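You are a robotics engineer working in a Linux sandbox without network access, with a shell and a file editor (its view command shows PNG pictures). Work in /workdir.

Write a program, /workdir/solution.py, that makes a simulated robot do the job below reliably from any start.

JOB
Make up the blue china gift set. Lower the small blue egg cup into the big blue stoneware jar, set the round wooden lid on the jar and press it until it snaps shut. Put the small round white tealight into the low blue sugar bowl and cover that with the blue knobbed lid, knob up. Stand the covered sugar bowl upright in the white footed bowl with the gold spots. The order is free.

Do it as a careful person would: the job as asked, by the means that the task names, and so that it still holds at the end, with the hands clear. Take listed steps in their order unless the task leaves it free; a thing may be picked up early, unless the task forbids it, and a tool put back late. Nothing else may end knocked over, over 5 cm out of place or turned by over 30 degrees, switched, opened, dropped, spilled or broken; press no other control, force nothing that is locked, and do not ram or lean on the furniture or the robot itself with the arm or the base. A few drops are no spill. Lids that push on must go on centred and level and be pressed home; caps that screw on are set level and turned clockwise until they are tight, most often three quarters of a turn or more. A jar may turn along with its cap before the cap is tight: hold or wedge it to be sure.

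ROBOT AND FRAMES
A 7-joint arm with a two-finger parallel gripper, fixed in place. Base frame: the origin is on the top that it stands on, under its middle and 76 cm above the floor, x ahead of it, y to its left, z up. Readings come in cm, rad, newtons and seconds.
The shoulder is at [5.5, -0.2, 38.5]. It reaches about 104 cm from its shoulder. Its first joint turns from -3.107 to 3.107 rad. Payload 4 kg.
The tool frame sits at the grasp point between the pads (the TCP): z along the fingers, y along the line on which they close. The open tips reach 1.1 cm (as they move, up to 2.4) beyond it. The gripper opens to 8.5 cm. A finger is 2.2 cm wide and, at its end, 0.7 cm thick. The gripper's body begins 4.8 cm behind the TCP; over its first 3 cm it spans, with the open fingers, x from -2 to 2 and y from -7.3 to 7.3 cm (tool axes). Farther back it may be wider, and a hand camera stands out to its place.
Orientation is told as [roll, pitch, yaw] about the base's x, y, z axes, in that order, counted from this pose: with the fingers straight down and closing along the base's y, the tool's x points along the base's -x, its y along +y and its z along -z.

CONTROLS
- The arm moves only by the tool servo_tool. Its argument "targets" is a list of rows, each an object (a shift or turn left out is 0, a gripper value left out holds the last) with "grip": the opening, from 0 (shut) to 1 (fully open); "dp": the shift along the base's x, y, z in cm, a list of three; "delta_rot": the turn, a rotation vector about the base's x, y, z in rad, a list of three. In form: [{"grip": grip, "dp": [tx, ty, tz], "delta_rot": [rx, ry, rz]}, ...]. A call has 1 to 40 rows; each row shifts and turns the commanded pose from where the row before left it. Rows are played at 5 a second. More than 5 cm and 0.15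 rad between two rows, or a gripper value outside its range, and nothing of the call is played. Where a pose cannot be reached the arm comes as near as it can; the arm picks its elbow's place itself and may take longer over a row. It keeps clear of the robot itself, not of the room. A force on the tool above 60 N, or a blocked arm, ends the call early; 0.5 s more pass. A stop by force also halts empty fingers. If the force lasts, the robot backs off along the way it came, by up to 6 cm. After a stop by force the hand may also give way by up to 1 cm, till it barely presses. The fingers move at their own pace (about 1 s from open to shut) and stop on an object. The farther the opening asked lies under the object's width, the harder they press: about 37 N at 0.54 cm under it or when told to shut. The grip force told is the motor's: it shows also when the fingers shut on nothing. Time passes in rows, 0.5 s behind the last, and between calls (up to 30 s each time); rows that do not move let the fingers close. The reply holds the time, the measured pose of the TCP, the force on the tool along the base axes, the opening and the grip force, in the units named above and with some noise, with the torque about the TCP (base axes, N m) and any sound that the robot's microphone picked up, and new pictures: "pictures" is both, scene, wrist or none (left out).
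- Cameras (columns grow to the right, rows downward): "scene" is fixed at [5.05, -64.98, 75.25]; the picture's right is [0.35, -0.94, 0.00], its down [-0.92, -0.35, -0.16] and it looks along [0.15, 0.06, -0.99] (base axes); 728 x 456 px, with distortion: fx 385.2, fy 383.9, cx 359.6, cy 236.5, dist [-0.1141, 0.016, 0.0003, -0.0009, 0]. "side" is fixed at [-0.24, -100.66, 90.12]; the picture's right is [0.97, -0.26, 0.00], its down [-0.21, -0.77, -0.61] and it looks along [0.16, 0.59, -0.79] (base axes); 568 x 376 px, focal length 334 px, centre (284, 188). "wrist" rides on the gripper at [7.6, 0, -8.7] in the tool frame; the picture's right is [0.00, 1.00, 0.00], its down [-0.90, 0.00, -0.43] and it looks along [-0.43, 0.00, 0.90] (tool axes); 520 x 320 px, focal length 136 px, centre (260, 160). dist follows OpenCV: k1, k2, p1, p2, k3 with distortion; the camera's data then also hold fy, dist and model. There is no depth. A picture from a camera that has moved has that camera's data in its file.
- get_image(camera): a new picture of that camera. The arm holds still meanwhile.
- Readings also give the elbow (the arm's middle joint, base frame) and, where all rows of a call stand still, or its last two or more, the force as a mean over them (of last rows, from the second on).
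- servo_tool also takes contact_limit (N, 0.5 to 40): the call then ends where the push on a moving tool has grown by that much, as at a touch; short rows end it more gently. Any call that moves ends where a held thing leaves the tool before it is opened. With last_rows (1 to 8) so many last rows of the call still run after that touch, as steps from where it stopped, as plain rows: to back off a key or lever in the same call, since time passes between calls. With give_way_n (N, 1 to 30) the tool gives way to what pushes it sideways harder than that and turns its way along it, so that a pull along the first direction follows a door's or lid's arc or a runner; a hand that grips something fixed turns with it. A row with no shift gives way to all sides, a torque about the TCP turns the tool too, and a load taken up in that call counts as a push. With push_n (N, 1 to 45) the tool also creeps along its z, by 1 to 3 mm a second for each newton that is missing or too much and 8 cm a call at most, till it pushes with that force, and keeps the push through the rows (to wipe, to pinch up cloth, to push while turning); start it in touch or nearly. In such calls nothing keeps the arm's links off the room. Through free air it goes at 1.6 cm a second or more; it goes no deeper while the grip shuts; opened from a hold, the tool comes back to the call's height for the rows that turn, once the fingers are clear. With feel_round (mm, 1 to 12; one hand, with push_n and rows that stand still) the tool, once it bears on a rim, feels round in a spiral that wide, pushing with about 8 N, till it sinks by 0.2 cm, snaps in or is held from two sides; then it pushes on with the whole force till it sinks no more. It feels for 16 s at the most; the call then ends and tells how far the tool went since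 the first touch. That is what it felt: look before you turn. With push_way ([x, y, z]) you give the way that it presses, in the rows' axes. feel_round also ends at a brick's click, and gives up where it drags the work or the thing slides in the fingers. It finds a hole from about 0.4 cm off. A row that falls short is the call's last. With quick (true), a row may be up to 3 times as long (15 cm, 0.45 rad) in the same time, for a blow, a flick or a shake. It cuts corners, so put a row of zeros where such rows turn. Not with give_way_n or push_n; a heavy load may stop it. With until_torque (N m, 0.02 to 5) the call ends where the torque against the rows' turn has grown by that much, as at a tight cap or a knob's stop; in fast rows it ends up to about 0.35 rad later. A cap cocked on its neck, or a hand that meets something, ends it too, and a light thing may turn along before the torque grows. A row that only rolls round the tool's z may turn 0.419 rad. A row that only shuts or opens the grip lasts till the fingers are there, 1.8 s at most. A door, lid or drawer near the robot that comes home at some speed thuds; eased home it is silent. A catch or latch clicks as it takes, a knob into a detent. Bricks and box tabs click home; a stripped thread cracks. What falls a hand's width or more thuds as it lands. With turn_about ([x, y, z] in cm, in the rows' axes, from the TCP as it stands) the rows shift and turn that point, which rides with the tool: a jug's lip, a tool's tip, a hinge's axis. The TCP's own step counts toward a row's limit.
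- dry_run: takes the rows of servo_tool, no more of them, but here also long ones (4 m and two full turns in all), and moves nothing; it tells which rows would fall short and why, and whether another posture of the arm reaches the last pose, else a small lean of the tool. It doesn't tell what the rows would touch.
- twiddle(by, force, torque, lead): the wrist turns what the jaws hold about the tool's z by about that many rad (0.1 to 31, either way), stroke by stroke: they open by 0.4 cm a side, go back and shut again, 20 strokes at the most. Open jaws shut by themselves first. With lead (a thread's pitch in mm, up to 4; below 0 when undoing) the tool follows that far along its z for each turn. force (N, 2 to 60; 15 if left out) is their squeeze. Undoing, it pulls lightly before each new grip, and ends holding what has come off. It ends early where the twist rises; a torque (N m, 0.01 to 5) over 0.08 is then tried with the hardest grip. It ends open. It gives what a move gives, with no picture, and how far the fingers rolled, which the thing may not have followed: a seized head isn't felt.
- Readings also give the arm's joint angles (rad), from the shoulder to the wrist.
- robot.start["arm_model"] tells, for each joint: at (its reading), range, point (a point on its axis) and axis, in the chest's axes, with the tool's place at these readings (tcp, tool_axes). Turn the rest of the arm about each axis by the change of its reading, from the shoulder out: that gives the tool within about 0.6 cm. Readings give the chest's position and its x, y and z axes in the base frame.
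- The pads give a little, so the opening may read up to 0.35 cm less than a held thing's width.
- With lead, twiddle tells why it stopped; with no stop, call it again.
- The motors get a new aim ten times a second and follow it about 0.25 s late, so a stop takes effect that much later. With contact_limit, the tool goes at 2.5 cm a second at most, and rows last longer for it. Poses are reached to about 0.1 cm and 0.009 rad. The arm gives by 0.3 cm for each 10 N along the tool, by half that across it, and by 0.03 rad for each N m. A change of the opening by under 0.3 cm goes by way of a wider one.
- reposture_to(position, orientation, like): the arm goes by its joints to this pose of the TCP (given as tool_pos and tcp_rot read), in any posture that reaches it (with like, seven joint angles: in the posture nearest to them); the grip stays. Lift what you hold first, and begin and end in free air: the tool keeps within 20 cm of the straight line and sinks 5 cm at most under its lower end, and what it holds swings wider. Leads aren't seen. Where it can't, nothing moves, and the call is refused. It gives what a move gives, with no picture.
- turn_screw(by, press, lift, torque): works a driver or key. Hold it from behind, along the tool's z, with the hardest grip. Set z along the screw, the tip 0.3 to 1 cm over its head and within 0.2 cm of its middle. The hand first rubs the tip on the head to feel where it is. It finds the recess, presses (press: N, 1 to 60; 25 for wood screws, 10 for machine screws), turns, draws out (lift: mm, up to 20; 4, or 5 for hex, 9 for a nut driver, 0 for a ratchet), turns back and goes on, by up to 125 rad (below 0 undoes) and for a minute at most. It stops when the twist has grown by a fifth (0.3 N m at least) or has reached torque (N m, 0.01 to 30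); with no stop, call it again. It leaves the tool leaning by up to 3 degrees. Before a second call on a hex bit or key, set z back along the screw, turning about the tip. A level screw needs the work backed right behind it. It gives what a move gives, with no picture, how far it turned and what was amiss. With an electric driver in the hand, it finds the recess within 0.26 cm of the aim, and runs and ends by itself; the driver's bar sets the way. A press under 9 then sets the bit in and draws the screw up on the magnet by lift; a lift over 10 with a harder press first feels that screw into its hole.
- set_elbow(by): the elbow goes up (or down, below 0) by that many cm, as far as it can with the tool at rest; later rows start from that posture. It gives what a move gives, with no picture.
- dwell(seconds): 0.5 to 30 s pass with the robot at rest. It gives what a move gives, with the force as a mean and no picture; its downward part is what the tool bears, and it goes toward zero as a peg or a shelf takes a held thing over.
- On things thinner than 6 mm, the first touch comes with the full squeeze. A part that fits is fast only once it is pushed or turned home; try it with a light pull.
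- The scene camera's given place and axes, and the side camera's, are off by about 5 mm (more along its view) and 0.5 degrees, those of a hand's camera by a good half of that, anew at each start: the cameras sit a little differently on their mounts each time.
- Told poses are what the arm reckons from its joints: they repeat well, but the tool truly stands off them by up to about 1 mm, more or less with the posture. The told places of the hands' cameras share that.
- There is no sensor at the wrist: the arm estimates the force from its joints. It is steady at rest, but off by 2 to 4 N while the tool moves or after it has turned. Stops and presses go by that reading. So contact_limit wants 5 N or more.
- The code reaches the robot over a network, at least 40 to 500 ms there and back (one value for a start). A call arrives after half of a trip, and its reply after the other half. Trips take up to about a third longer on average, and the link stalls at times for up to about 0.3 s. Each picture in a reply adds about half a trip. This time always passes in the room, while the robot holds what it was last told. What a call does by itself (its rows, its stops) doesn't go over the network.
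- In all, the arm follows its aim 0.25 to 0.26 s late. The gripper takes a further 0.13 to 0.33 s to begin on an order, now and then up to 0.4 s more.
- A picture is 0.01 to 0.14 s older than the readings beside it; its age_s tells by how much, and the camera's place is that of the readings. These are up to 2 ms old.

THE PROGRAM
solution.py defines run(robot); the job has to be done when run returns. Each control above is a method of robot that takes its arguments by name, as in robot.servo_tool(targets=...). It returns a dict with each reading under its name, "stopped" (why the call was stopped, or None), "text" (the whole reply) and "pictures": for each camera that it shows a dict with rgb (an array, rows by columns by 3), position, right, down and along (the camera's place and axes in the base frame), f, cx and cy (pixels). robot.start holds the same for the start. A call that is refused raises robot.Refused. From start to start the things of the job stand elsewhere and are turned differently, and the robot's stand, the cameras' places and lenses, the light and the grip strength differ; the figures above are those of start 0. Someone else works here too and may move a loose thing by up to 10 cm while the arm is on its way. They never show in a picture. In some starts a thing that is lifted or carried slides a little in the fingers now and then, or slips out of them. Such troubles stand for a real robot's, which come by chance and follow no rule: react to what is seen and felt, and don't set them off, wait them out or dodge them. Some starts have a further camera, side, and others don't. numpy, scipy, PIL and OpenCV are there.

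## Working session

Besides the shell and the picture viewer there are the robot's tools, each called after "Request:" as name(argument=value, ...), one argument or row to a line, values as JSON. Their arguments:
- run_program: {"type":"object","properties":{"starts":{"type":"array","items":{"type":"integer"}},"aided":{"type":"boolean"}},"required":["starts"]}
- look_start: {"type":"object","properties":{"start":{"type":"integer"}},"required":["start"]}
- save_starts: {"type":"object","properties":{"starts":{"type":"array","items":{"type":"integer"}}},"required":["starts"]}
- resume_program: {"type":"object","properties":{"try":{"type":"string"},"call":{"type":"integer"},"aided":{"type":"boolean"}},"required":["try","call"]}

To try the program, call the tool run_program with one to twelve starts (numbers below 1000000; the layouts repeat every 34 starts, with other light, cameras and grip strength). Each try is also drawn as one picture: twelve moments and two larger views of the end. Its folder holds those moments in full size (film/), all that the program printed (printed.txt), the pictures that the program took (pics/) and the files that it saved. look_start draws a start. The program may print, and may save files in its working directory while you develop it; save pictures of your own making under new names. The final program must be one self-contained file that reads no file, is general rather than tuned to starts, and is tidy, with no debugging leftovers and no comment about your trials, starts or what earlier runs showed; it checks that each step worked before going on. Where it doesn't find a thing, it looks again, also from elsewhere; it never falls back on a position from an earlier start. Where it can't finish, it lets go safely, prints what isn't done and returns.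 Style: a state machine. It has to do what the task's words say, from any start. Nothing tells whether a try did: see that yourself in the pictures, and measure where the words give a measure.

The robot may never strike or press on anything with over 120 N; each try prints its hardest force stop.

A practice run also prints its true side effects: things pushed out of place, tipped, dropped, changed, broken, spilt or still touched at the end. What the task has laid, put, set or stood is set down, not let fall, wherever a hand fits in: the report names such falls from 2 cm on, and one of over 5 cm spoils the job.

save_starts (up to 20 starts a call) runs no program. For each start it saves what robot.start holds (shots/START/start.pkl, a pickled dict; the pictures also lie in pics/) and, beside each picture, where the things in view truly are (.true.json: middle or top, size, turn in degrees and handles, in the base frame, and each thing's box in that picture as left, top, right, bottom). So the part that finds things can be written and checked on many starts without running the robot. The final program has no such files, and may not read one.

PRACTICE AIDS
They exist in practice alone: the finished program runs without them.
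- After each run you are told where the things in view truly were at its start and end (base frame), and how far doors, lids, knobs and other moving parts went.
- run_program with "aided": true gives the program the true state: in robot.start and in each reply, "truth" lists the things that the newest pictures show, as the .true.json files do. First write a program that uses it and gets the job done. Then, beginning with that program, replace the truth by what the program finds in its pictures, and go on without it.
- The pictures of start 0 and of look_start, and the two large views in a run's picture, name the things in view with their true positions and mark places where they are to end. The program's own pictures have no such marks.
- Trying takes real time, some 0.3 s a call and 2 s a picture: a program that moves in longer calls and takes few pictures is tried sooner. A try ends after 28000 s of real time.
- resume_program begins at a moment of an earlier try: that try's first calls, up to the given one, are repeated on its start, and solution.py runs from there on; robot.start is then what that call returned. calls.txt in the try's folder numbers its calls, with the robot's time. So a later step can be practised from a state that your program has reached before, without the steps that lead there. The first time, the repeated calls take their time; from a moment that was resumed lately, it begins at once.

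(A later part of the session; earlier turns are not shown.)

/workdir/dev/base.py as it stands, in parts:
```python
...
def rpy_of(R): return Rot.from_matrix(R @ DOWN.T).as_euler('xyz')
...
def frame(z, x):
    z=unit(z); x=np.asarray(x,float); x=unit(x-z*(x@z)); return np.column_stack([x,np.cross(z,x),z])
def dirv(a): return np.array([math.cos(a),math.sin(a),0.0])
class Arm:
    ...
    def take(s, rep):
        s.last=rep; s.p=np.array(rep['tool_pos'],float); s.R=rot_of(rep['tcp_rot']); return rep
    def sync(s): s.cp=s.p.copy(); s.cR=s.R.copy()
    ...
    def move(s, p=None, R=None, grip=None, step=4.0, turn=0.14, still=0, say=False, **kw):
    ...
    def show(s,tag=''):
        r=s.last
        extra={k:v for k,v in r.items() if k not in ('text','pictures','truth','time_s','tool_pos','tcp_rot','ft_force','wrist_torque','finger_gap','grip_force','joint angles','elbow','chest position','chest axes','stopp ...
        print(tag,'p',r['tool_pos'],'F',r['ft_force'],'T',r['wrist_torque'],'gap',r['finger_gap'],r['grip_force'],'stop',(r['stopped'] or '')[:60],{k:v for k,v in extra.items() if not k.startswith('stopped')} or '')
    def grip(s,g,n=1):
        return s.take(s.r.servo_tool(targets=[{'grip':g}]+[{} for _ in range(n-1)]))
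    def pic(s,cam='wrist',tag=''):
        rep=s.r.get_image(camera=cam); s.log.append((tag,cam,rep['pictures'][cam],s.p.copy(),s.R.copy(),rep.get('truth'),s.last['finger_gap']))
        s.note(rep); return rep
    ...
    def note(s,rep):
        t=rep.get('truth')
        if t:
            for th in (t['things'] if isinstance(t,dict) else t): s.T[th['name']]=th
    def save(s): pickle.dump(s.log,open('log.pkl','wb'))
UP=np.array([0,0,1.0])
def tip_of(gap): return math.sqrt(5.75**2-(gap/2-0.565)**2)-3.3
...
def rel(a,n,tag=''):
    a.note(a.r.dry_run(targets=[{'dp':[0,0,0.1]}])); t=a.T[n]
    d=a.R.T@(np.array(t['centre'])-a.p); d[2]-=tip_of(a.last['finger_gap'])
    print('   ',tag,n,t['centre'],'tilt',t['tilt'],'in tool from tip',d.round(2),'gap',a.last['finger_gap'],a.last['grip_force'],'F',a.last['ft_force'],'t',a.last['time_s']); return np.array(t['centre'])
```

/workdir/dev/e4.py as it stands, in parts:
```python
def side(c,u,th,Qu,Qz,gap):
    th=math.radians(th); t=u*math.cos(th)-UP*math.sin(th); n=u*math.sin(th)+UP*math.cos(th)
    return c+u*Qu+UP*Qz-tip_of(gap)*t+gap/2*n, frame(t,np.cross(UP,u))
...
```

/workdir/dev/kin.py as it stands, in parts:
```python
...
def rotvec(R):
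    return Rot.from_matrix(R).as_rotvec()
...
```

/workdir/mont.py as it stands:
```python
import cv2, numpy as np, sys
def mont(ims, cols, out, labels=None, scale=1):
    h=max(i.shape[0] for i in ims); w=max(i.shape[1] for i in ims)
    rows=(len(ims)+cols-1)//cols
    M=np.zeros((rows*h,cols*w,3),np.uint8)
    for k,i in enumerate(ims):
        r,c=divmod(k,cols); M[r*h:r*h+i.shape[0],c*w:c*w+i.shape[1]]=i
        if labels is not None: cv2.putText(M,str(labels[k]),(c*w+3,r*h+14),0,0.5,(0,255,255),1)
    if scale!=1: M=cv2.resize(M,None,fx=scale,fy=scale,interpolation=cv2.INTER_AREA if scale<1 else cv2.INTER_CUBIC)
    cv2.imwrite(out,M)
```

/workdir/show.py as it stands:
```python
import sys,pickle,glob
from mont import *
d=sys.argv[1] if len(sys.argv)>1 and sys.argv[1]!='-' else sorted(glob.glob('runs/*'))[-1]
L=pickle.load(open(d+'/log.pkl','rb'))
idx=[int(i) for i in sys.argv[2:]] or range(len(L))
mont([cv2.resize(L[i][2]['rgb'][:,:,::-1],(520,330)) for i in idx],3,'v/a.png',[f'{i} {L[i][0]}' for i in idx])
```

```bash
cd /workdir && sed -n '1,3p' dev/e4.py >> dev/base.py && cat > dev/e5.py <<'E'
def run(robot):
    a=Arm(robot); a.note(robot.start)
    try:
        j=np.array([4.2,-50,0]); c=rel(a,'lid')*[1,1,0]
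        u=dirv(math.radians(-150))
        a.move(*side(c,u,0,-6,11.8,3.6),step=0.7); rel(a,'lid','back')
        a.move(*side(c,u,0,-6,12.95,2.3),grip=2.3/8.5,step=0.3); rel(a,'lid','raised')
        a.move(*side(c,u,0,-5.2,12.95,2.3),step=0.3); rel(a,'lid','in'); a.pic()
        for d in [1.5,1.0,0.5,0.2,0,-0.2]:
            a.move(*side(j,u,0,-5.15-d,13.05,2.3),step=0.2); rel(a,'lid','push %g'%d)
        a.pic()
        a.move(*side(j,u,0,-8,13.05,2.3),step=0.2); rel(a,'lid','out'); a.pic(); rel(a,'stoneware jar')
        a.move(*side(j,u,0,-10,28,2.3))
        R=frame(-UP,[0,1,0])
        a.take(robot.reposture_to(position=(j+UP*28).tolist(),orientation=rpy_of(R).tolist(),like=[-1.6,0.5,0,1.5,0,1.1,-0.8])); a.sync()
        a.move(j+UP*17,R,grip=0.5); a.pic()
        a.move(j+UP*15,step=0.2,contact_limit=5,say=True)
        for i in range(8):
            r=a.move(a.cp-UP*0.2,still=2,say=True); rel(a,'lid')
            if r['ft_force'][2]>45: break
        a.move(j+UP*20); rel(a,'lid'); a.pic()
    finally: a.save()
E
cat dev/base.py dev/kin.py dev/e5.py > solution.py
```

```text
(no output)
```

Request:
resume_program(
  try="runs/007_start0",
  call=39,
  aided=true,
)

```text
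start 0: the program ran to its end; ended at 105 s after 49 calls; force stops 0; side effects: none; picture: runs/008_start0/film.png
truly, at the start (base frame, cm): blue egg cup middle [25.5, -16.1, 3.1], turned -85.0 degrees; stoneware jar middle [4.2, -50.0, 6.1], turned -62.0 degrees; tealight middle [7.7, -61.5, 0.9], turned -102.0 degrees; sugar bowl middle [23.6, -68.4, 3.3], turned -66.0 degrees; sugar bowl lid middle [21.6, -50.6, 1.8], turned 166.0 degrees; footed bowl middle [2.3, -76.2, 3.4], turned 90.0 degrees; lid middle [20.0, -35.0, 1.4], turned 90.0 degrees; driftwood lamp middle [1.1, -30.6, 4.3], turned -2.0 degrees
truly, at the end (base frame, cm): blue egg cup middle [25.5, -16.1, 3.1], turned -85.0 degrees; stoneware jar middle [4.2, -50.0, 6.1], turned -62.0 degrees; tealight middle [7.7, -61.5, 0.9], turned -102.0 degrees; sugar bowl middle [23.6, -68.4, 3.3], turned -66.0 degrees; sugar bowl lid middle [21.6, -50.6, 1.8], turned 166.0 degrees; footed bowl middle [2.3, -76.2, 3.4], turned 90.0 degrees; lid middle [4.2, -50.1, 12.7], turned 94.0 degrees; woven basket middle [-16.9, -42.8, 8.7], turned 90.0 degrees; plastic wrap middle [-16.2, -57.9, 3.8]; driftwood lamp middle [1.1, -30.6, 4.3], turned -2.0 degrees; towel tassel middle [-10.1, -34.7, 2.2]; espresso cup middle [-15.1, -58.0, 3.7], turned 90.0 degrees; fringed towel middle [-16.1, -42.5, 2.0], its own corners [[-22.0, -48.6, 2.3], [-22.2, -36.4, 1.6], [-22.9, -36.4, 3.7], [-22.5, -48.6, 3.3]], 26% lying open; towel tassel middle [-11.3, -34.2, 1.8]; square saucer middle [-16.3, -57.9, 0.7], turned 92.0 degrees; round wooden tray middle [-16.6, -42.1, 1.1], turned 90.0 degrees
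ow 7: the force on the tool changed by as much a {'heard': 'snap'}
move err [ 0.   -0.01  0.19] 0.000 p [4.2, -49.97, 16.35] F [-0.6, 1.9, 4.3] T [-0.11, -0.2, 0.1] gap 4.24 0.0 stop  {'mean force': [-0.6, 1.94, 4.35]}
     lid [4.2, -50.0, 12.7] tilt 0 in tool from tip [-0.03  0.    1.41] gap 4.24 0.0 F [-0.6, 1.9, 4.3] t 88.9
move err [-0.01 -0.02  0.39] 0.000 p [4.19, -49.98, 16.35] F [-0.5, 3.2, 8.1] T [-0.09, -0.21, 0.11] gap 4.24 0.8 stop  {'mean force': [-0.55, 3.21, 8.18]}
     lid [4.2, -50.0, 12.7] tilt 0 in tool from tip [-0.02  0.01  1.41] gap 4.24 0.8 F [-0.5, 3.2, 8.1] t 90.7
move err [-0.03 -0.02  0.58] 0.002 p [4.17, -49.98, 16.34] F [-0.4, 4.6, 11.9] T [-0.11, -0.22, 0.08] gap 4.29 2.2 stop  {'mean force': [-0.32, 4.54, 12.0]}
     lid [4.2, -50.0, 12.7] tilt 0 in tool from tip [-0.02  0.02  1.41] gap 4.29 2.2 F [-0.4, 4.6, 11.9] t 92.5
move err [-0.04 -0.02  0.77] 0.003 p [4.16, -49.98, 16.33] F [-0.1, 5.5, 16.0] T [0.0, -0.19, 0.09] gap 4.32 2.8 stop  {'mean force': [-0.08, 5.53, 16.08]}
     lid [4.2, -50.0, 12.7] tilt 0 in tool from tip [-0.01  0.03  1.41] gap 4.32 2.8 F [-0.1, 5.5, 16.0] t 94.3
move err [-0.04 -0.03  0.97] 0.003 p [4.16, -49.99, 16.33] F [-0.9, 6.1, 19.6] T [0.01, -0.18, 0.1] gap 4.32 3.7 stop  {'mean force': [-0.89, 6.14, 19.64]}
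     lid [4.2, -50.0, 12.7] tilt 0 in tool from tip [-0.    0.03  1.41] gap 4.32 3.7 F [-0.9, 6.1, 19.6] t 96.0
move err [-0.05 -0.03  1.15] 0.004 p [4.15, -49.99, 16.31] F [-1.0, 7.3, 23.7] T [0.02, -0.23, 0.09] gap 4.35 5.0 stop  {'mean force': [-1.0, 7.34, 23.57]}
     lid [4.2, -50.0, 12.7] tilt 0 in tool from tip [-0.    0.04  1.39] gap 4.35 5.0 F [-1.0, 7.3, 23.7] t 97.9
move err [-0.02 -0.01  0.19] 0.002 p [4.13, -50.0, 16.3] F [-1.0, 8.5, 27.3] T [0.02, -0.25, 0.11] gap 4.4 5.5 stop  {'mean force': [-0.89, 8.54, 27.45]}
     lid [4.2, -50.1, 12.7] tilt 0 in tool from tip [-0.09  0.05  1.39] gap 4.4 5.5 F [-1.0, 8.5, 27.3] t 99.7
move err [ 0.   -0.03  0.4 ] 0.000 p [4.15, -50.02, 16.31] F [-0.1, 9.8, 31.9] T [0.06, -0.22, 0.01] gap 4.35 7.0 stop  {'mean force': [-0.09, 9.79, 31.81]}
     lid [4.2, -50.1, 12.7] tilt 0 in tool from tip [-0.07  0.04  1.39] gap 4.35 7.0 F [-0.1, 9.8, 31.9] t 102.0
move err [ 0.03  0.08 -2.65] 0.007 p [4.23, -49.92, 17.35] F [-2.4, 1.4, -0.4] T [-0.29, -0.39, 0.03] gap 4.56 0.1 stop stopped in row 2: the held thing left the tool; the commande 
     lid [4.2, -50.1, 12.7] tilt 0 in tool from tip [-0.19 -0.02  2.46] gap 4.56 0.1 F [-2.4, 1.4, -0.4] t 103.8
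```

```bash
cd /workdir && head -13 runs/008_start0/printed.txt | cut -c1-220; python3 show.py -
```

```text
     lid [6.2, -48.8, 13.6] tilt 0 in tool from tip [0.15 0.04 3.7 ] gap 3.65 0.1 F [-3.1, 2.0, 2.2] t 52.1
    back lid [6.2, -48.8, 13.6] tilt 0 in tool from tip [0.02 0.03 5.97] gap 3.65 0.0 F [-3.7, 2.4, 0.8] t 54.2
    raised lid [6.2, -48.8, 13.6] tilt 0 in tool from tip [-0.01 -0.48  5.95] gap 2.32 0.0 F [-3.0, 2.2, 0.8] t 55.9
    in lid [6.2, -48.8, 13.6] tilt 0 in tool from tip [ 0.03 -0.51  5.12] gap 2.32 0.0 F [-3.6, 1.3, 1.5] t 57.7
    push 1.5 lid [5.7, -49.0, 13.6] tilt 0 in tool from tip [-0.12 -0.57  4.8 ] gap 2.32 0.0 F [-2.8, 0.6, 2.0] t 60.5
    push 1 lid [5.3, -49.2, 13.6] tilt 0 in tool from tip [-0.19 -0.58  4.79] gap 2.32 0.0 F [-2.7, 1.0, 2.2] t 62.4
    push 0.5 lid [4.8, -49.5, 13.5] tilt 4 in tool from tip [-0.13 -0.66  4.89] gap 2.32 0.0 F [-2.7, 0.7, 1.9] t 64.3
    push 0.2 lid [4.5, -49.6, 13.5] tilt 5 in tool from tip [-0.2  -0.63  4.89] gap 2.35 0.3 F [-3.4, 0.1, 1.7] t 65.8
    push 0 lid [4.4, -49.8, 13.4] tilt 6 in tool from tip [-0.15 -0.76  4.84] gap 2.32 0.5 F [-2.8, 0.5, 1.7] t 67.2
    push -0.2 lid [4.3, -49.8, 13.4] tilt 6 in tool from tip [-0.2  -0.76  4.76] gap 2.4 2.7 F [-1.6, 0.1, 1.7] t 68.7
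    out lid [4.2, -50.0, 13.1] tilt 6 in tool from tip [-0.02 -1.12  8.15] gap 2.32 0.0 F [-4.1, 0.2, 1.6] t 73.6
     stoneware jar [4.2, -50.0, 6.1] tilt 0 in tool from tip [ 0.02 -8.12  8.14] gap 2.32 0.0 F [-4.1, 0.2, 1.6] t 73.6
move err [0.   0.04 1.36] 0.002 p [4.2, -49.96, 16.36] F [-0.7, 1.0, 1.1] T [-0.15, -0.19, 0.1] gap 4.24 0.1 stop stopped in row 7: the force on the tool changed by as much a {'heard': 'snap'}
```

View /workdir/v/a.png

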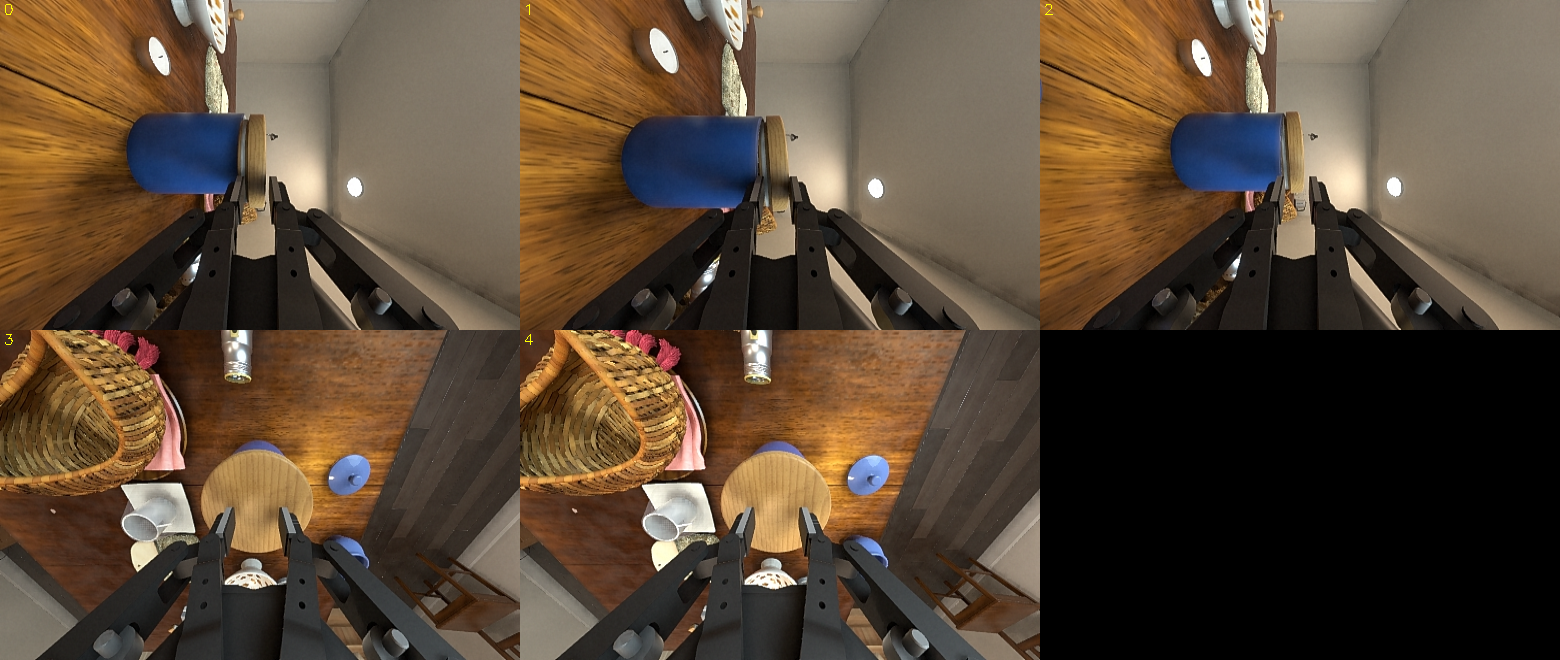

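```bash
cd /workdir && cat > dev/e6.py <<'E'
import builtins
LOG=[]
def print(*x): LOG.append(' '.join(str(i) for i in x))
SH=np.array([6,0,38.5])
def hand(h,lean): return frame(-UP*math.cos(lean)+dirv(h)*math.sin(lean),dirv(h))
def az(p): return math.atan2(p[1],p[0]-6)
def reach(p,R): return np.linalg.norm(p-30.95*R[:,2]-SH)
NAMES=['blue egg cup','stoneware jar','lid','tealight','sugar bowl','sugar bowl lid','footed bowl']
def spheres(g):
    t=tip_of(g); S=[]
    for s in(-1,1): S+=[(0,s*(g/2+.5),t-1,1.1),(0,s*(g/2+1.7),t-5,1.5),(0,s*(5+g/8),t-9,1.8)]
    return np.array(S+[(8,0,-10,2.4),(-4,0,-10,2.2),(0,0,-11,4),(0,0,-20,6),(0,0,-30,6)])
def run(robot):
    a=Arm(robot); a.note(robot.start); st={'h':math.pi,'l':0}
    st['h']=az(a.p)+(st['h']-az(a.p)+0.75)%(2*math.pi)-0.75
    seen={}
    def where(n,held=None):
        a.note(robot.dry_run(targets=[{'dp':[0,0,0.1]}]))
        for m in NAMES:
            if m in a.T:
                c=np.array(a.T[m]['centre'])
                if m in seen and m!=held and np.linalg.norm(c-seen[m])>0.25: print('  MOVED',m,seen[m],c,'tilt',a.T[m]['tilt'],'t',a.last['time_s'])
                seen[m]=c
        t=a.T[n]; return np.array([*t['centre'][:2],t['foot_top_z'][0]])
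    def clear(p,R,g,skip):
        S=spheres(g); P=p+S[:,:3]@R.T; best=9
        obs=[(a.T[m]['centre'],a.T[m]['size'][0]/2,a.T[m]['foot_top_z'][1]) for m in NAMES if m in a.T and m not in skip]+[((-5.5,16.5),3,100)]+[((x,19),2,10.5) for x in range(-7,11,2)]
        for c,r,h in obs:
            d=np.hypot(np.maximum(0,np.linalg.norm(P[:,:2]-c[:2],axis=1)-r),np.maximum(0,P[:,2]-h))-S[:,3]; best=min(best,d.min())
        return best
    def go(p,h=None,l=None,step=3.5,grip=None):
        h=st['h'] if h is None else h; l=st['l'] if l is None else l
        n=int(max(np.linalg.norm(p-a.cp)/step,(abs(h-st['h'])+abs(l-st['l']))/0.13))+1
        rows=[];R0=a.cR
        for i in range(1,n+1):
            R=hand(st['h']+(h-st['h'])*i/n,st['l']+(l-st['l'])*i/n)
            rows.append({'dp':((p-a.cp)/n).tolist(),'delta_rot':rotvec(R@R0.T).tolist()});R0=R
        if grip is not None: rows[0]['grip']=grip
        for i in range(0,n,40):
            r=a.take(robot.servo_tool(targets=rows[i:i+40]))
            if r['stopped']: break
        st['h'],st['l']=h,l; a.cp=p.copy(); a.cR=R
        if r['stopped'] or np.linalg.norm(a.p-p)>0.4:
            a.show('GO FAILED'); a.sync(); x=a.R[:,0]; hh=math.atan2(x[1],x[0]); st['h']=az(a.p)+(hh-az(a.p)+0.75)%(2*math.pi)-0.75; st['l']=math.asin(x[2]); return False
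        return True
    def transfer(n,dest,off,tipz,gopen,gshut,grel,floor,lift,doff=0):
        for _ in range(3):
            c=where(n); d=where(dest); best=None
            for lean in np.radians([0,8,14,20,28,36]):
              for s in (1,-1):
                for r1 in np.radians(np.arange(-20,290,10)):
                    h1=az(c)+r1; R1=hand(h1,lean); o=UP*tipz+s*off*R1[:,1]-tip_of(gshut)*R1[:,2]
                    if not 25.5<reach(c+o,R1)<72.5: continue
                    cl=clear(c+o,R1,gopen,[n])
                    for r2 in np.radians(np.arange(0,290,30)):
                        h2=az(d)+r2; R2=hand(h2,lean); o2=UP*tipz+s*(off-doff)*R2[:,1]-tip_of(gshut)*R2[:,2]
                        if not 25.5<reach(d+o2+UP*8,R2)<72.5: continue
                        cost=lean*5+abs(h2-h1)*0.5-3*min(cl,1.5)
                        if best is None or cost<best[0]: best=(cost,lean,h1,h2,o,o2,cl)
            _,lean,h1,h2,o,o2,cl=best
            print('==',n,'lean %.2f h %.2f %.2f clear %.1f'%(lean,h1-az(c),h2-az(d),cl))
            if np.linalg.norm((a.cp-c-o)[:2])>12 or abs(h1-st['h'])>0.5:
                go(np.array([*a.cp[:2],20])); m=(a.cp+c)/2; m=SH+dirv(az(m))*np.clip(np.linalg.norm((m-SH)[:2]),35,58); m[2]=20
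                if reach(a.cp,a.cR)>65: go(m)
                go(m,h1,lean)
            go(np.array([*(c+o)[:2],18]),h1,lean,grip=gopen/8.5)
            go(c+o+UP*5); a.pic(tag='pre '+n)
            if np.linalg.norm(where(n)-c)<0.3: break
        go(c+o,step=1.2)
        if np.linalg.norm(where(n)-c)>0.5: go(c+o+UP*8); return False
        a.grip(0); rel(a,n,'shut'); where(n,n)
        for z in (2,lift):
            ok=go(c+o+UP*z,step=1.5); rel(a,n,'lift')
            if not ok or a.last['finger_gap']<0.15: a.pic(tag='lost'); where(n,n); return False
        d=where(dest,n)
        for _ in range(2):
            ok=go(np.array([*d[:2],lift])+o2,h2,step=2.5); rel(a,n,'carried'); a.pic(tag='over '+n)
            if not ok or a.last['finger_gap']<0.15: where(n,n); return False
            d2=where(dest,n)
            if np.linalg.norm(d2-d)<0.15: break
            d=d2
        goal=d+o2+UP*floor
        a.move(a.cp+(goal-a.p)*[1,1,0]); a.cp[:2]=a.p[:2]
        a.move(goal-UP*0.2,step=0.4,contact_limit=5,say=True); print('   short of floor',(a.p-goal).round(2)); rel(a,n,'down'); where(n,n)
        a.grip(grel/8.5); rel(a,n,'open')
        if n=='tealight': a.grip(0.3); rel(a,n,'narrow')
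        go(a.cp+UP*8,step=1); rel(a,n,'left'); where(n,n); a.pic(tag='after '+n)
        return True
    try:
        jobs=[('tealight','sugar bowl',0,0.7,5.2,3.8,4.15,1.1,8.5),('sugar bowl','footed bowl',3.6,5.2,2.6,0.7,1.8,3.0,8.5),('sugar bowl lid','sugar bowl',0,2.5,3.2,1.5,2.6,5.7,13.5),('blue egg cup','stoneware jar',2.2,5.1,2.0,0.6,1.2,0.7,13.5,2.1)]
        if np.linalg.norm((where('sugar bowl')-SH)[:2])>71: jobs[:2]=[jobs[1],jobs[0][:-1]+(12,)]
        for j in jobs:
            for i in range(3):
                if transfer(*j): break
                if a.T[j[0]]['tilt']>20: break
    finally: a.save(); open('log.txt','w').write('\n'.join(LOG))
E
cat dev/base.py dev/kin.py dev/e6.py > solution.py
```

```text
(no output)
```

Request:
run_program(
  starts=[0],
  aided=true,
)

```text
start 0: the program ran to its end; ended at 174 s after 208 calls; force stops 0; side effects: tealight is still touched; picture: runs/009_start0/film.png
truly, at the start (base frame, cm): blue egg cup middle [25.5, -16.1, 3.1], turned -85.0 degrees; stoneware jar middle [4.2, -50.0, 6.1], turned -62.0 degrees; tealight middle [7.7, -61.5, 0.9], turned -102.0 degrees; sugar bowl middle [23.6, -68.4, 3.3], turned -66.0 degrees; sugar bowl lid middle [21.6, -50.6, 1.8], turned 166.0 degrees; footed bowl middle [2.3, -76.2, 3.4], turned 90.0 degrees; lid middle [20.0, -35.0, 1.4], turned 90.0 degrees; driftwood lamp middle [1.1, -30.6, 4.3], turned -2.0 degrees
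truly, at the end (base frame, cm): blue egg cup middle [25.6, -16.2, 3.1], turned -84.0 degrees; stoneware jar middle [4.2, -50.0, 6.1], turned -62.0 degrees; tealight middle [24.5, -17.9, 7.2], turned -101.0 degrees; sugar bowl middle [23.6, -68.4, 3.3], turned -66.0 degrees; sugar bowl lid middle [21.7, -50.7, 1.8], turned 166.0 degrees; footed bowl middle [2.3, -76.2, 3.4], turned 90.0 degrees; lid middle [20.0, -35.0, 1.4], turned 90.0 degrees; driftwood lamp middle [1.1, -30.6, 4.3], turned -2.0 degrees; lamp cord middle [0.2, 4.5, 0.4]; parcel scale middle [16.5, 20.0, 0.9], turned 90.0 degrees; parcel scale tare button middle [25.1, 25.5, 1.9], slid to -0.0 (shut 0.0, open 0.2); light bulb middle [-20.0, -13.0, 5.9], turned 90.0 degrees
truly, parts that move: lamp switch slides from 0 (shut) to 7 (open) mm: 0 at the start, 0 to 0 on the way, 0 at the end; parcel scale tare button slides from 0 (shut) to 2 (open) mm: -0 at the start, -0 to -0 on the way, -0 at the end
```

```bash
cd /workdir && cut -c1-190 $(ls -d runs/* | tail -1)/log.txt | sed 's/in tool from tip/@/'
```

```text
== tealight lean 0.00 h 1.05 1.05 clear 1.6
GO FAILED p [18.66, -49.0, 19.98] F [2.6, -0.6, -1.7] T [0.16, 0.49, -0.15] gap 8.53 0.1 stop  {'out of reach, approached as far as the arm can': 'row 18 (row 18: joint 7 at its end (1 is at
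GO FAILED p [18.62, -48.99, 19.98] F [2.1, -0.8, -1.6] T [0.21, 0.48, -0.16] gap 5.24 0.0 stop  {'out of reach, approached as far as the arm can': 'row 1 (row 1: joint 7 at its end (1 is at 
GO FAILED p [14.5, -53.73, 15.29] F [2.4, -0.8, -1.5] T [0.39, 0.59, -0.13] gap 5.24 0.1 stop  {'out of reach, approached as far as the arm can': 'row 3 (row 3: joint 7 at its end (1 is at t
GO FAILED p [12.77, -55.88, 11.72] F [2.8, -0.7, -1.9] T [0.13, 0.39, -0.06] gap 5.24 0.1 stop  {'out of reach, approached as far as the arm can': 'row 5 (row 5: joint 7 at its end (1 is at 
    shut tealight [7.7, -61.5, 0.9] tilt 0 @ [-7.57 -0.8   8.37] gap 0.0 28.2 F [2.9, -0.8, -1.9] t 15.9
GO FAILED p [12.26, -56.69, 10.79] F [2.0, -1.2, -1.7] T [0.22, 0.44, -0.11] gap 0.0 28.3 stop  {'out of reach, approached as far as the arm can': 'row 2 (row 2: joint 7 at its end (1 is at 
    lift tealight [7.7, -61.5, 0.9] tilt 0 @ [-6.59 -0.94  7.45] gap 0.0 28.3 F [2.0, -1.2, -1.7] t 18.0
== tealight lean 0.00 h 1.05 1.05 clear 1.6
GO FAILED p [12.43, -56.46, 14.83] F [2.7, 0.0, -1.9] T [-0.03, 0.42, -0.13] gap 0.0 28.1 stop  {'out of reach, approached as far as the arm can': 'row 2 (row 2: joint 7 at its end (1 is at 
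GO FAILED p [12.43, -56.47, 14.82] F [2.7, 0.1, -1.7] T [0.0, 0.4, -0.14] gap 0.0 28.6 stop  {'out of reach, approached as far as the arm can': 'row 1 (row 1: joint 7 at its end (1 is at the
GO FAILED p [12.43, -56.47, 14.82] F [2.6, 0.0, -1.8] T [0.01, 0.4, -0.12] gap 5.24 0.0 stop  {'out of reach, approached as far as the arm can': 'row 1 (row 1: joint 7 at its end (1 is at th
GO FAILED p [10.45, -58.7, 11.69] F [1.3, -1.7, -1.6] T [0.21, 0.12, -0.08] gap 5.24 0.0 stop  {'out of reach, approached as far as the arm can': 'row 2 (row 2: joint 7 at its end (1 is at t
GO FAILED p [9.77, -59.5, 9.16] F [3.0, -2.0, -2.4] T [0.29, 0.44, -0.05] gap 5.24 0.1 stop  {'out of reach, approached as far as the arm can': 'row 3 (row 3: joint 7 at its end (1 is at the
    shut tealight [7.7, -61.5, 0.9] tilt 0 @ [-2.81 -0.63  5.86] gap 0.0 29.8 F [2.7, -0.9, -2.1] t 30.0
GO FAILED p [9.46, -59.98, 8.18] F [2.2, -1.5, -0.9] T [0.32, 0.21, -0.11] gap 0.0 29.1 stop  {'out of reach, approached as far as the arm can': 'row 2 (row 2: joint 7 at its end (1 is at th
    lift tealight [7.7, -61.5, 0.9] tilt 0 @ [-2.23 -0.63  4.86] gap 0.0 29.1 F [2.2, -1.5, -0.9] t 32.0
== tealight lean 0.00 h 1.05 1.05 clear 1.6
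GO FAILED p [9.68, -59.9, 14.02] F [2.7, -0.2, -1.7] T [-0.03, 0.44, -0.22] gap 0.0 30.0 stop  {'out of reach, approached as far as the arm can': 'row 3 (row 3: joint 7 at its end (1 is at t
GO FAILED p [9.77, -59.79, 14.05] F [2.6, 0.1, -1.6] T [-0.12, 0.49, -0.23] gap 0.0 29.7 stop  {'out of reach, approached as far as the arm can': 'row 1 (row 1: joint 7 at its end (1 is at t
GO FAILED p [9.79, -59.83, 14.05] F [2.8, -0.6, -1.0] T [0.02, 0.48, -0.39] gap 5.29 0.5 stop  {'out of reach, approached as far as the arm can': 'row 1 (row 1: joint 7 at its end (1 is at t
    shut tealight [7.8, -61.5, 0.9] tilt 0 @ [ 0.04  0.05 -0.14] gap 3.81 37.0 F [3.5, -0.1, -1.6] t 44.5
    lift tealight [7.8, -61.5, 2.8] tilt 0 @ [ 0.01  0.07 -0.12] gap 3.81 4.6 F [3.0, -0.1, -2.2] t 46.6
    lift tealight [7.8, -61.5, 9.3] tilt 0 @ [ 0.01 -0.01 -0.03] gap 3.81 36.6 F [3.2, -0.5, -2.0] t 48.9
GO FAILED p [7.76, -61.5, 11.48] F [3.3, -0.3, -1.7] T [0.05, 0.77, -0.23] gap 3.81 36.5 stop  {'out of reach, approached as far as the arm can': 'row 1 (row 1: joint 7 at its end (1 is at t
    carried tealight [7.8, -61.5, 9.3] tilt 0 @ [ 0.02  0.03 -0.11] gap 3.81 36.5 F [3.3, -0.3, -1.7] t 50.7
== sugar bowl lean 0.14 h 0.70 1.05 clear 9.0
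GO FAILED p [7.93, -61.46, 14.32] F [2.4, 0.1, -2.0] T [0.16, 0.44, 0.01] gap 3.81 36.8 stop  {'out of reach, approached as far as the arm can': 'row 2 (row 2: joint 7 at its end (1 is at th
GO FAILED p [7.94, -61.46, 14.31] F [2.4, 0.1, -2.3] T [0.13, 0.39, -0.04] gap 3.81 37.2 stop  {'out of reach, approached as far as the arm can': 'row 1 (row 1: joint 7 at its end (1 is at t
GO FAILED p [7.94, -61.46, 14.31] F [2.5, 0.0, -2.2] T [0.12, 0.41, -0.02] gap 3.81 37.3 stop  {'out of reach, approached as far as the arm can': 'row 1 (row 1: joint 7 at its end (1 is at t
GO FAILED p [8.28, -61.43, 14.29] F [2.6, -0.5, -1.5] T [0.13, 0.44, -0.03] gap 3.81 36.8 stop  {'out of reach, approached as far as the arm can': 'row 1 (row 1: joint 7 at its end (1 is at 
  MOVED tealight [  7.8 -61.5   9.3] [  8.3 -61.4  12.1] tilt 0 t 57.3
GO FAILED p [8.42, -61.49, 14.28] F [2.8, -0.5, -1.7] T [0.24, 0.51, -0.07] gap 3.81 36.8 stop  {'out of reach, approached as far as the arm can': 'row 1 (row 1: joint 7 at its end (1 is at 
    shut sugar bowl [23.6, -68.4, 3.3] tilt 0 @ [ 2.16 16.48  8.72] gap 3.81 36.7 F [2.9, -0.8, -1.4] t 60.7
GO FAILED p [8.6, -61.48, 14.15] F [3.3, -1.6, -1.5] T [0.3, 0.58, -0.07] gap 3.81 37.6 stop  {'out of reach, approached as far as the arm can': 'row 1 (row 1: joint 7 at its end (1 is at th
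    lift sugar bowl [23.6, -68.4, 3.3] tilt 0 @ [ 2.11 16.38  8.56] gap 3.81 37.6 F [3.3, -1.6, -1.5] t 62.6
== sugar bowl lean 0.14 h 0.70 1.05 clear 9.0
GO FAILED p [8.82, -61.43, 17.13] F [2.1, -0.6, -1.9] T [0.16, 0.5, -0.05] gap 3.81 36.7 stop  {'out of reach, approached as far as the arm can': 'row 2 (row 2: joint 7 at its end (1 is at t
GO FAILED p [8.81, -61.42, 17.07] F [2.3, -0.8, -2.0] T [0.18, 0.51, -0.05] gap 3.81 36.7 stop  {'out of reach, approached as far as the arm can': 'row 1 (row 1: joint 7 at its end (1 is at 
GO FAILED p [8.82, -61.42, 17.08] F [2.3, -0.8, -2.0] T [0.18, 0.52, -0.02] gap 3.81 37.1 stop  {'out of reach, approached as far as the arm can': 'row 1 (row 1: joint 7 at its end (1 is at 
GO FAILED p [9.03, -61.37, 17.05] F [3.2, -0.5, -1.8] T [0.16, 0.6, -0.08] gap 3.81 37.1 stop  {'out of reach, approached as far as the arm can': 'row 1 (row 1: joint 7 at its end (1 is at t
  MOVED tealight [  8.6 -61.5  12. ] [  9.1 -61.4  14.8] tilt 0 t 69.3
GO FAILED p [9.16, -61.32, 16.91] F [2.5, 0.0, -1.9] T [0.13, 0.55, -0.15] gap 3.81 37.1 stop  {'out of reach, approached as far as the arm can': 'row 1 (row 1: joint 7 at its end (1 is at t
    shut sugar bowl [23.6, -68.4, 3.3] tilt 0 @ [ 1.5  15.93 11.41] gap 3.81 36.9 F [2.4, -0.3, -1.8] t 72.8
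GO FAILED p [9.7, -61.33, 16.58] F [2.4, -0.4, -1.9] T [0.15, 0.49, -0.14] gap 3.81 36.8 stop  {'out of reach, approached as far as the arm can': 'row 1 (row 1: joint 7 at its end (1 is at t
    lift sugar bowl [23.6, -68.4, 3.3] tilt 0 @ [ 1.09 15.51 11.05] gap 3.81 36.8 F [2.4, -0.4, -1.9] t 74.6
  MOVED tealight [  9.2 -61.4  14.7] [  9.7 -61.4  14.4] tilt 0 t 74.6
== sugar bowl lean 0.14 h 0.70 1.05 clear 7.4
GO FAILED p [9.81, -61.31, 17.9] F [2.1, 0.5, -2.0] T [0.12, 0.41, -0.19] gap 3.81 36.9 stop  {'out of reach, approached as far as the arm can': 'row 1 (row 1: joint 7 at its end (1 is at th
GO FAILED p [9.8, -61.31, 17.9] F [2.1, 0.6, -2.2] T [0.12, 0.46, -0.2] gap 3.81 37.0 stop  {'out of reach, approached as far as the arm can': 'row 1 (row 1: joint 7 at its end (1 is at the 
GO FAILED p [9.81, -61.32, 17.9] F [2.0, 0.6, -2.4] T [0.1, 0.41, -0.19] gap 3.81 37.0 stop  {'out of reach, approached as far as the arm can': 'row 1 (row 1: joint 7 at its end (1 is at the
GO FAILED p [10.01, -61.34, 17.89] F [2.1, 0.3, -2.5] T [0.1, 0.37, -0.18] gap 3.81 37.1 stop  {'out of reach, approached as far as the arm can': 'row 1 (row 1: joint 7 at its end (1 is at t
  MOVED tealight [  9.7 -61.4  14.4] [ 10.  -61.4  15.7] tilt 1 t 81.0
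GO FAILED p [10.1, -61.28, 17.79] F [2.0, 0.2, -2.2] T [0.08, 0.43, -0.18] gap 3.81 36.8 stop  {'out of reach, approached as far as the arm can': 'row 1 (row 1: joint 7 at its end (1 is at t
    shut sugar bowl [23.6, -68.4, 3.3] tilt 0 @ [ 0.8  15.29 12.17] gap 3.81 36.6 F [2.2, 0.1, -2.0] t 84.5
GO FAILED p [10.24, -61.38, 17.67] F [2.0, 0.2, -1.5] T [0.02, 0.39, -0.24] gap 3.81 36.8 stop  {'out of reach, approached as far as the arm can': 'row 1 (row 1: joint 7 at its end (1 is at 
    lift sugar bowl [23.6, -68.4, 3.3] tilt 0 @ [ 0.81 15.11 12.04] gap 3.81 36.8 F [2.0, 0.2, -1.5] t 86.5
== sugar bowl lid lean 0.00 h 0.00 0.00 clear 5.1
GO FAILED p [10.4, -61.23, 19.94] F [2.2, -1.2, -2.6] T [0.19, 0.41, -0.26] gap 3.81 36.9 stop  {'out of reach, approached as far as the arm can': 'row 1 (row 1: joint 7 at its end (1 is at 
GO FAILED p [10.4, -61.23, 19.94] F [2.4, -1.2, -2.5] T [0.17, 0.43, -0.27] gap 3.81 36.6 stop  {'out of reach, approached as far as the arm can': 'row 1 (row 1: joint 7 at its end (1 is at 
  MOVED tealight [ 10.2 -61.4  15.5] [ 21.6 -50.6   7.8] tilt 1 t 94.2
GO FAILED p [21.63, -50.82, 6.16] F [0.6, 5.2, 22.1] T [0.29, 0.31, -0.29] gap 3.75 36.9 stop  
  MOVED tealight [ 21.6 -50.6   7.8] [ 21.7 -50.8   4.4] tilt 0 t 97.0
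    shut sugar bowl lid [21.6, -50.6, 1.8] tilt 0 @ [ 0.28 -0.19  2.05] gap 3.75 36.4 F [0.3, 2.1, 21.2] t 98.5
GO FAILED p [21.64, -50.61, 6.16] F [2.3, -3.4, 5.2] T [0.03, 0.34, -0.29] gap 3.75 36.8 stop  
    lift sugar bowl lid [21.6, -50.6, 1.8] tilt 0 @ [ 0.07 -0.05  2.06] gap 3.75 36.8 F [2.3, -3.4, 5.2] t 100.2
  MOVED tealight [ 21.7 -50.8   4.4] [ 21.7 -50.5   4.4] tilt 0 t 100.2
== sugar bowl lid lean 0.00 h 2.09 2.09 clear -0.9
GO FAILED p [21.8, -50.22, 7.64] F [1.9, 0.1, -1.6] T [-0.03, 0.31, -0.42] gap 3.75 36.5 stop  {'out of reach, approached as far as the arm can': 'row 1 (row 1: joint 7 at its end (1 is at t
  MOVED tealight [ 21.7 -50.5   4.4] [ 21.6 -50.5   8.3] tilt 1 t 104.8
GO FAILED p [21.6, -50.7, 6.16] F [0.8, 3.4, 20.0] T [0.22, 0.64, -0.28] gap 3.75 36.3 stop  
  MOVED tealight [ 21.6 -50.5   8.3] [ 21.7 -50.7   4.4] tilt 0 t 107.6
    shut sugar bowl lid [21.7, -50.7, 1.8] tilt 0 @ [ 0.14 -0.01  2.05] gap 3.75 37.0 F [1.1, 2.3, 18.8] t 109.1
GO FAILED p [21.61, -50.73, 6.17] F [2.5, -2.9, 4.3] T [0.03, 0.47, -0.33] gap 3.75 36.9 stop  
    lift sugar bowl lid [21.7, -50.7, 1.8] tilt 0 @ [0.11 0.04 2.07] gap 3.75 36.9 F [2.5, -2.9, 4.3] t 110.9
== sugar bowl lid lean 0.00 h 0.52 0.52 clear -0.9
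GO FAILED p [21.61, -50.5, 19.62] F [2.3, -0.4, -1.5] T [0.1, 0.34, -0.32] gap 3.75 36.8 stop  {'out of reach, approached as far as the arm can': 'row 1 (row 1: joint 7 at its end (1 is at t
GO FAILED p [21.6, -50.51, 19.64] F [2.0, -0.6, -1.5] T [0.15, 0.3, -0.34] gap 3.75 36.3 stop  {'out of reach, approached as far as the arm can': 'row 1 (row 1: joint 7 at its end (1 is at t
  MOVED tealight [ 21.6 -50.6   4.4] [ 21.8 -50.6   8.2] tilt 0 t 120.0
GO FAILED p [21.7, -50.68, 6.13] F [-0.8, 6.7, 22.3] T [0.15, 0.76, -0.21] gap 3.75 36.9 stop  
  MOVED tealight [ 21.8 -50.6   8.2] [ 21.8 -50.6   4.4] tilt 0 t 122.7
    shut sugar bowl lid [21.7, -50.7, 1.8] tilt 0 @ [ 0.11 -0.08  2.02] gap 3.75 36.5 F [-0.2, 4.3, 20.6] t 124.1
GO FAILED p [21.75, -50.83, 6.14] F [2.7, -0.7, 6.9] T [-0.14, 0.62, -0.24] gap 3.75 36.2 stop  
    lift sugar bowl lid [21.7, -50.7, 1.8] tilt 0 @ [ 0.13 -0.13  2.04] gap 3.75 36.2 F [2.7, -0.7, 6.9] t 126.0
== blue egg cup lean 0.00 h 0.17 1.05 clear 9.0
GO FAILED p [21.78, -50.51, 19.52] F [2.9, -0.7, -1.8] T [0.04, 0.31, -0.09] gap 3.75 36.3 stop  
GO FAILED p [21.79, -50.51, 19.53] F [2.7, -0.7, -1.9] T [0.02, 0.28, -0.09] gap 3.75 36.5 stop  {'out of reach, approached as far as the arm can': 'row 1 (row 1: joint 7 at its end (1 is at
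GO FAILED p [21.92, -50.24, 19.48] F [2.2, -1.0, -1.9] T [0.03, 0.27, 0.04] gap 3.75 36.4 stop  {'out of reach, approached as far as the arm can': 'row 1 (row 1: joint 7 at its end (1 is at 
  MOVED tealight [ 21.8 -50.7   4.4] [ 24.5 -17.9  10.9] tilt 0 t 135.3
GO FAILED p [24.31, -18.14, 8.49] F [-2.2, -0.1, 27.0] T [0.2, 0.56, -0.05] gap 3.75 37.0 stop  
  MOVED tealight [ 24.5 -17.9  10.9] [ 24.3 -18.1   7. ] tilt 2 t 138.1
    shut blue egg cup [25.5, -16.2, 3.1] tilt 1 @ [ 2.3  -0.01  3.08] gap 3.75 36.8 F [-2.0, -0.4, 27.0] t 139.6
GO FAILED p [24.44, -17.93, 8.57] F [2.8, -1.1, -1.3] T [0.19, 0.49, -0.16] gap 3.75 36.9 stop  
    lift blue egg cup [25.6, -16.1, 3.1] tilt 0 @ [2.18 0.06 3.16] gap 3.75 36.9 F [2.8, -1.1, -1.3] t 141.3
== blue egg cup lean 0.00 h 2.97 3.67 clear -0.2
  MOVED tealight [ 24.5 -17.9   7.1] [ 27.2 -14.5  11.1] tilt 2 t 150.8
GO FAILED p [27.32, -14.65, 8.45] F [0.3, 1.5, 24.7] T [-0.03, 0.3, -0.03] gap 3.75 36.8 stop  
  MOVED tealight [ 27.2 -14.5  11.1] [ 27.3 -14.6   7. ] tilt 0 t 153.6
    shut blue egg cup [25.6, -16.1, 3.1] tilt 1 @ [ 0.05 -2.25  3.04] gap 3.75 37.0 F [0.7, 1.6, 24.4] t 155.0
GO FAILED p [27.15, -14.62, 8.65] F [0.9, -0.4, -1.8] T [0.03, 0.17, -0.19] gap 3.75 36.5 stop  
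    lift blue egg cup [25.6, -16.1, 3.1] tilt 0 @ [-0.11 -2.14  3.25] gap 3.75 36.5 F [0.9, -0.4, -1.8] t 156.8
  MOVED tealight [ 27.3 -14.6   7. ] [ 27.1 -14.5   7.2] tilt 1 t 156.8
== blue egg cup lean 0.00 h 0.17 1.05 clear -0.1
GO FAILED p [30.32, -17.63, 20.08] F [2.5, 0.3, -1.3] T [0.15, 0.45, 0.06] gap 3.75 36.6 stop  {'out of reach, approached as far as the arm can': 'row 11 (row 11: joint 6, 7 at its end (1 is
GO FAILED p [30.14, -17.74, 20.08] F [2.7, 0.3, -1.8] T [0.17, 0.49, 0.0] gap 3.75 37.5 stop  {'out of reach, approached as far as the arm can': 'row 1 (row 1: joint 6, 7 at its end (1 is at
  MOVED tealight [ 27.1 -14.5   7.2] [ 24.5 -17.9  11.1] tilt 1 t 166.3
GO FAILED p [24.47, -18.01, 8.45] F [-1.5, 1.3, 18.9] T [0.24, 0.52, -0.05] gap 3.75 37.0 stop  
  MOVED tealight [ 24.5 -17.9  11.1] [ 24.5 -18.    7. ] tilt 1 t 169.1
    shut blue egg cup [25.6, -16.2, 3.1] tilt 0 @ [ 2.1  -0.13  3.07] gap 3.75 36.4 F [-0.1, 1.5, 27.8] t 170.6
GO FAILED p [24.49, -17.97, 8.54] F [2.5, -0.2, -1.1] T [0.21, 0.5, -0.28] gap 3.75 36.7 stop  
    lift blue egg cup [25.6, -16.2, 3.1] tilt 0 @ [ 2.08 -0.11  3.15] gap 3.75 36.7 F [2.5, -0.2, -1.1] t 172.3
```

```bash
cd /workdir && python3 - <<'E'
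s=open('dev/e6.py').read()
s=s.replace("st['h']=az(a.p)+(st['h']-az(a.p)+0.75)%(2*math.pi)-0.75","g=az(a.p)+a.last['joint angles'][6]; st['h']=g+(math.pi-g+math.pi)%(2*math.pi)-math.pi")
s=s.replace("st['h']=az(a.p)+(hh-az(a.p)+0.75)%(2*math.pi)-0.75; st['l']=math.asin(x[2]); return False","g=az(a.p)+a.last['joint angles'][6]; st['h']=g+(hh-g+math.pi)%(2*math.pi)-math.pi; st['l']=math.asin(x[2])\n            if not r['stopped']: raise RuntimeError('go')\n            return False")
s=s.replace("np.arange(-20,290,10)","np.arange(-150,151,10)").replace("np.arange(0,290,30)","np.arange(-150,151,30)")
open('dev/e6.py','w').write(s)
E
cat dev/base.py dev/kin.py dev/e6.py > solution.py
cat > lg.sh <<'E'
#!/bin/bash
cat $1/log.txt | sed -e 's/in tool from tip/@/' -e 's/ T \[[^]]*\]//' -e 's/stopped in row//' -e 's/the force on the tool.*/TOUCH/' -e 's/  */ /g' | cut -c1-150 | head -${2:-50}
E
chmod +x lg.sh
```

```text
(no output)
```

Request:
run_program(
  starts=[0],
  aided=true,
)

```text
start 0: the program ran to its end; ended at 152 s after 134 calls; force stops 0; side effects: none; picture: runs/010_start0/film.png
truly, at the start (base frame, cm): blue egg cup middle [25.5, -16.1, 3.1], turned -85.0 degrees; stoneware jar middle [4.2, -50.0, 6.1], turned -62.0 degrees; tealight middle [7.7, -61.5, 0.9], turned -102.0 degrees; sugar bowl middle [23.6, -68.4, 3.3], turned -66.0 degrees; sugar bowl lid middle [21.6, -50.6, 1.8], turned 166.0 degrees; footed bowl middle [2.3, -76.2, 3.4], turned 90.0 degrees; lid middle [20.0, -35.0, 1.4], turned 90.0 degrees; driftwood lamp middle [1.1, -30.6, 4.3], turned -2.0 degrees
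truly, at the end (base frame, cm): blue egg cup middle [5.1, -48.1, 3.5], turned -93.0 degrees; stoneware jar middle [4.2, -50.0, 6.1], turned -62.0 degrees; tealight middle [2.4, -76.2, 4.7], turned -91.0 degrees; sugar bowl middle [2.3, -76.2, 6.3], turned -61.0 degrees; sugar bowl lid middle [2.4, -76.3, 10.7], turned 162.0 degrees; footed bowl middle [2.3, -76.2, 3.4], turned 90.0 degrees; woven basket middle [-16.9, -42.8, 8.7], turned 90.0 degrees; plastic wrap middle [-16.2, -57.9, 3.8]; driftwood lamp middle [1.1, -30.6, 4.3], turned -2.0 degrees; espresso cup middle [-15.1, -58.0, 3.7], turned 90.0 degrees; fringed towel middle [-16.1, -42.5, 2.0], its own corners [[-22.0, -48.6, 2.3], [-22.2, -36.4, 1.6], [-22.9, -36.4, 3.7], [-22.5, -48.6, 3.3]], 26% lying open; lid middle [20.0, -35.0, 1.4], turned 90.0 degrees; square saucer middle [-16.3, -57.9, 0.7], turned 92.0 degrees; round wooden tray middle [-16.6, -42.1, 1.1], turned 90.0 degrees; towel tassel middle [-19.7, -33.7, 2.1]; towel tassel middle [-21.5, -34.1, 1.8]
truly, parts that move: right long flap turns from 0 (shut) to 150 (open) degrees: 104 at the start, 104 to 104 on the way, 104 at the end; purse flap turns from 0 (shut) to 165 (open) degrees: 165 at the start, 165 to 165 on the way, 165 at the end; parcel scale tare button slides from 0 (shut) to 2 (open) mm: -0 at the start, -0 to -0 on the way, -0 at the end; lamp switch slides from 0 (shut) to 7 (open) mm: 0 at the start, 0 to 0 on the way, 0 at the end
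```

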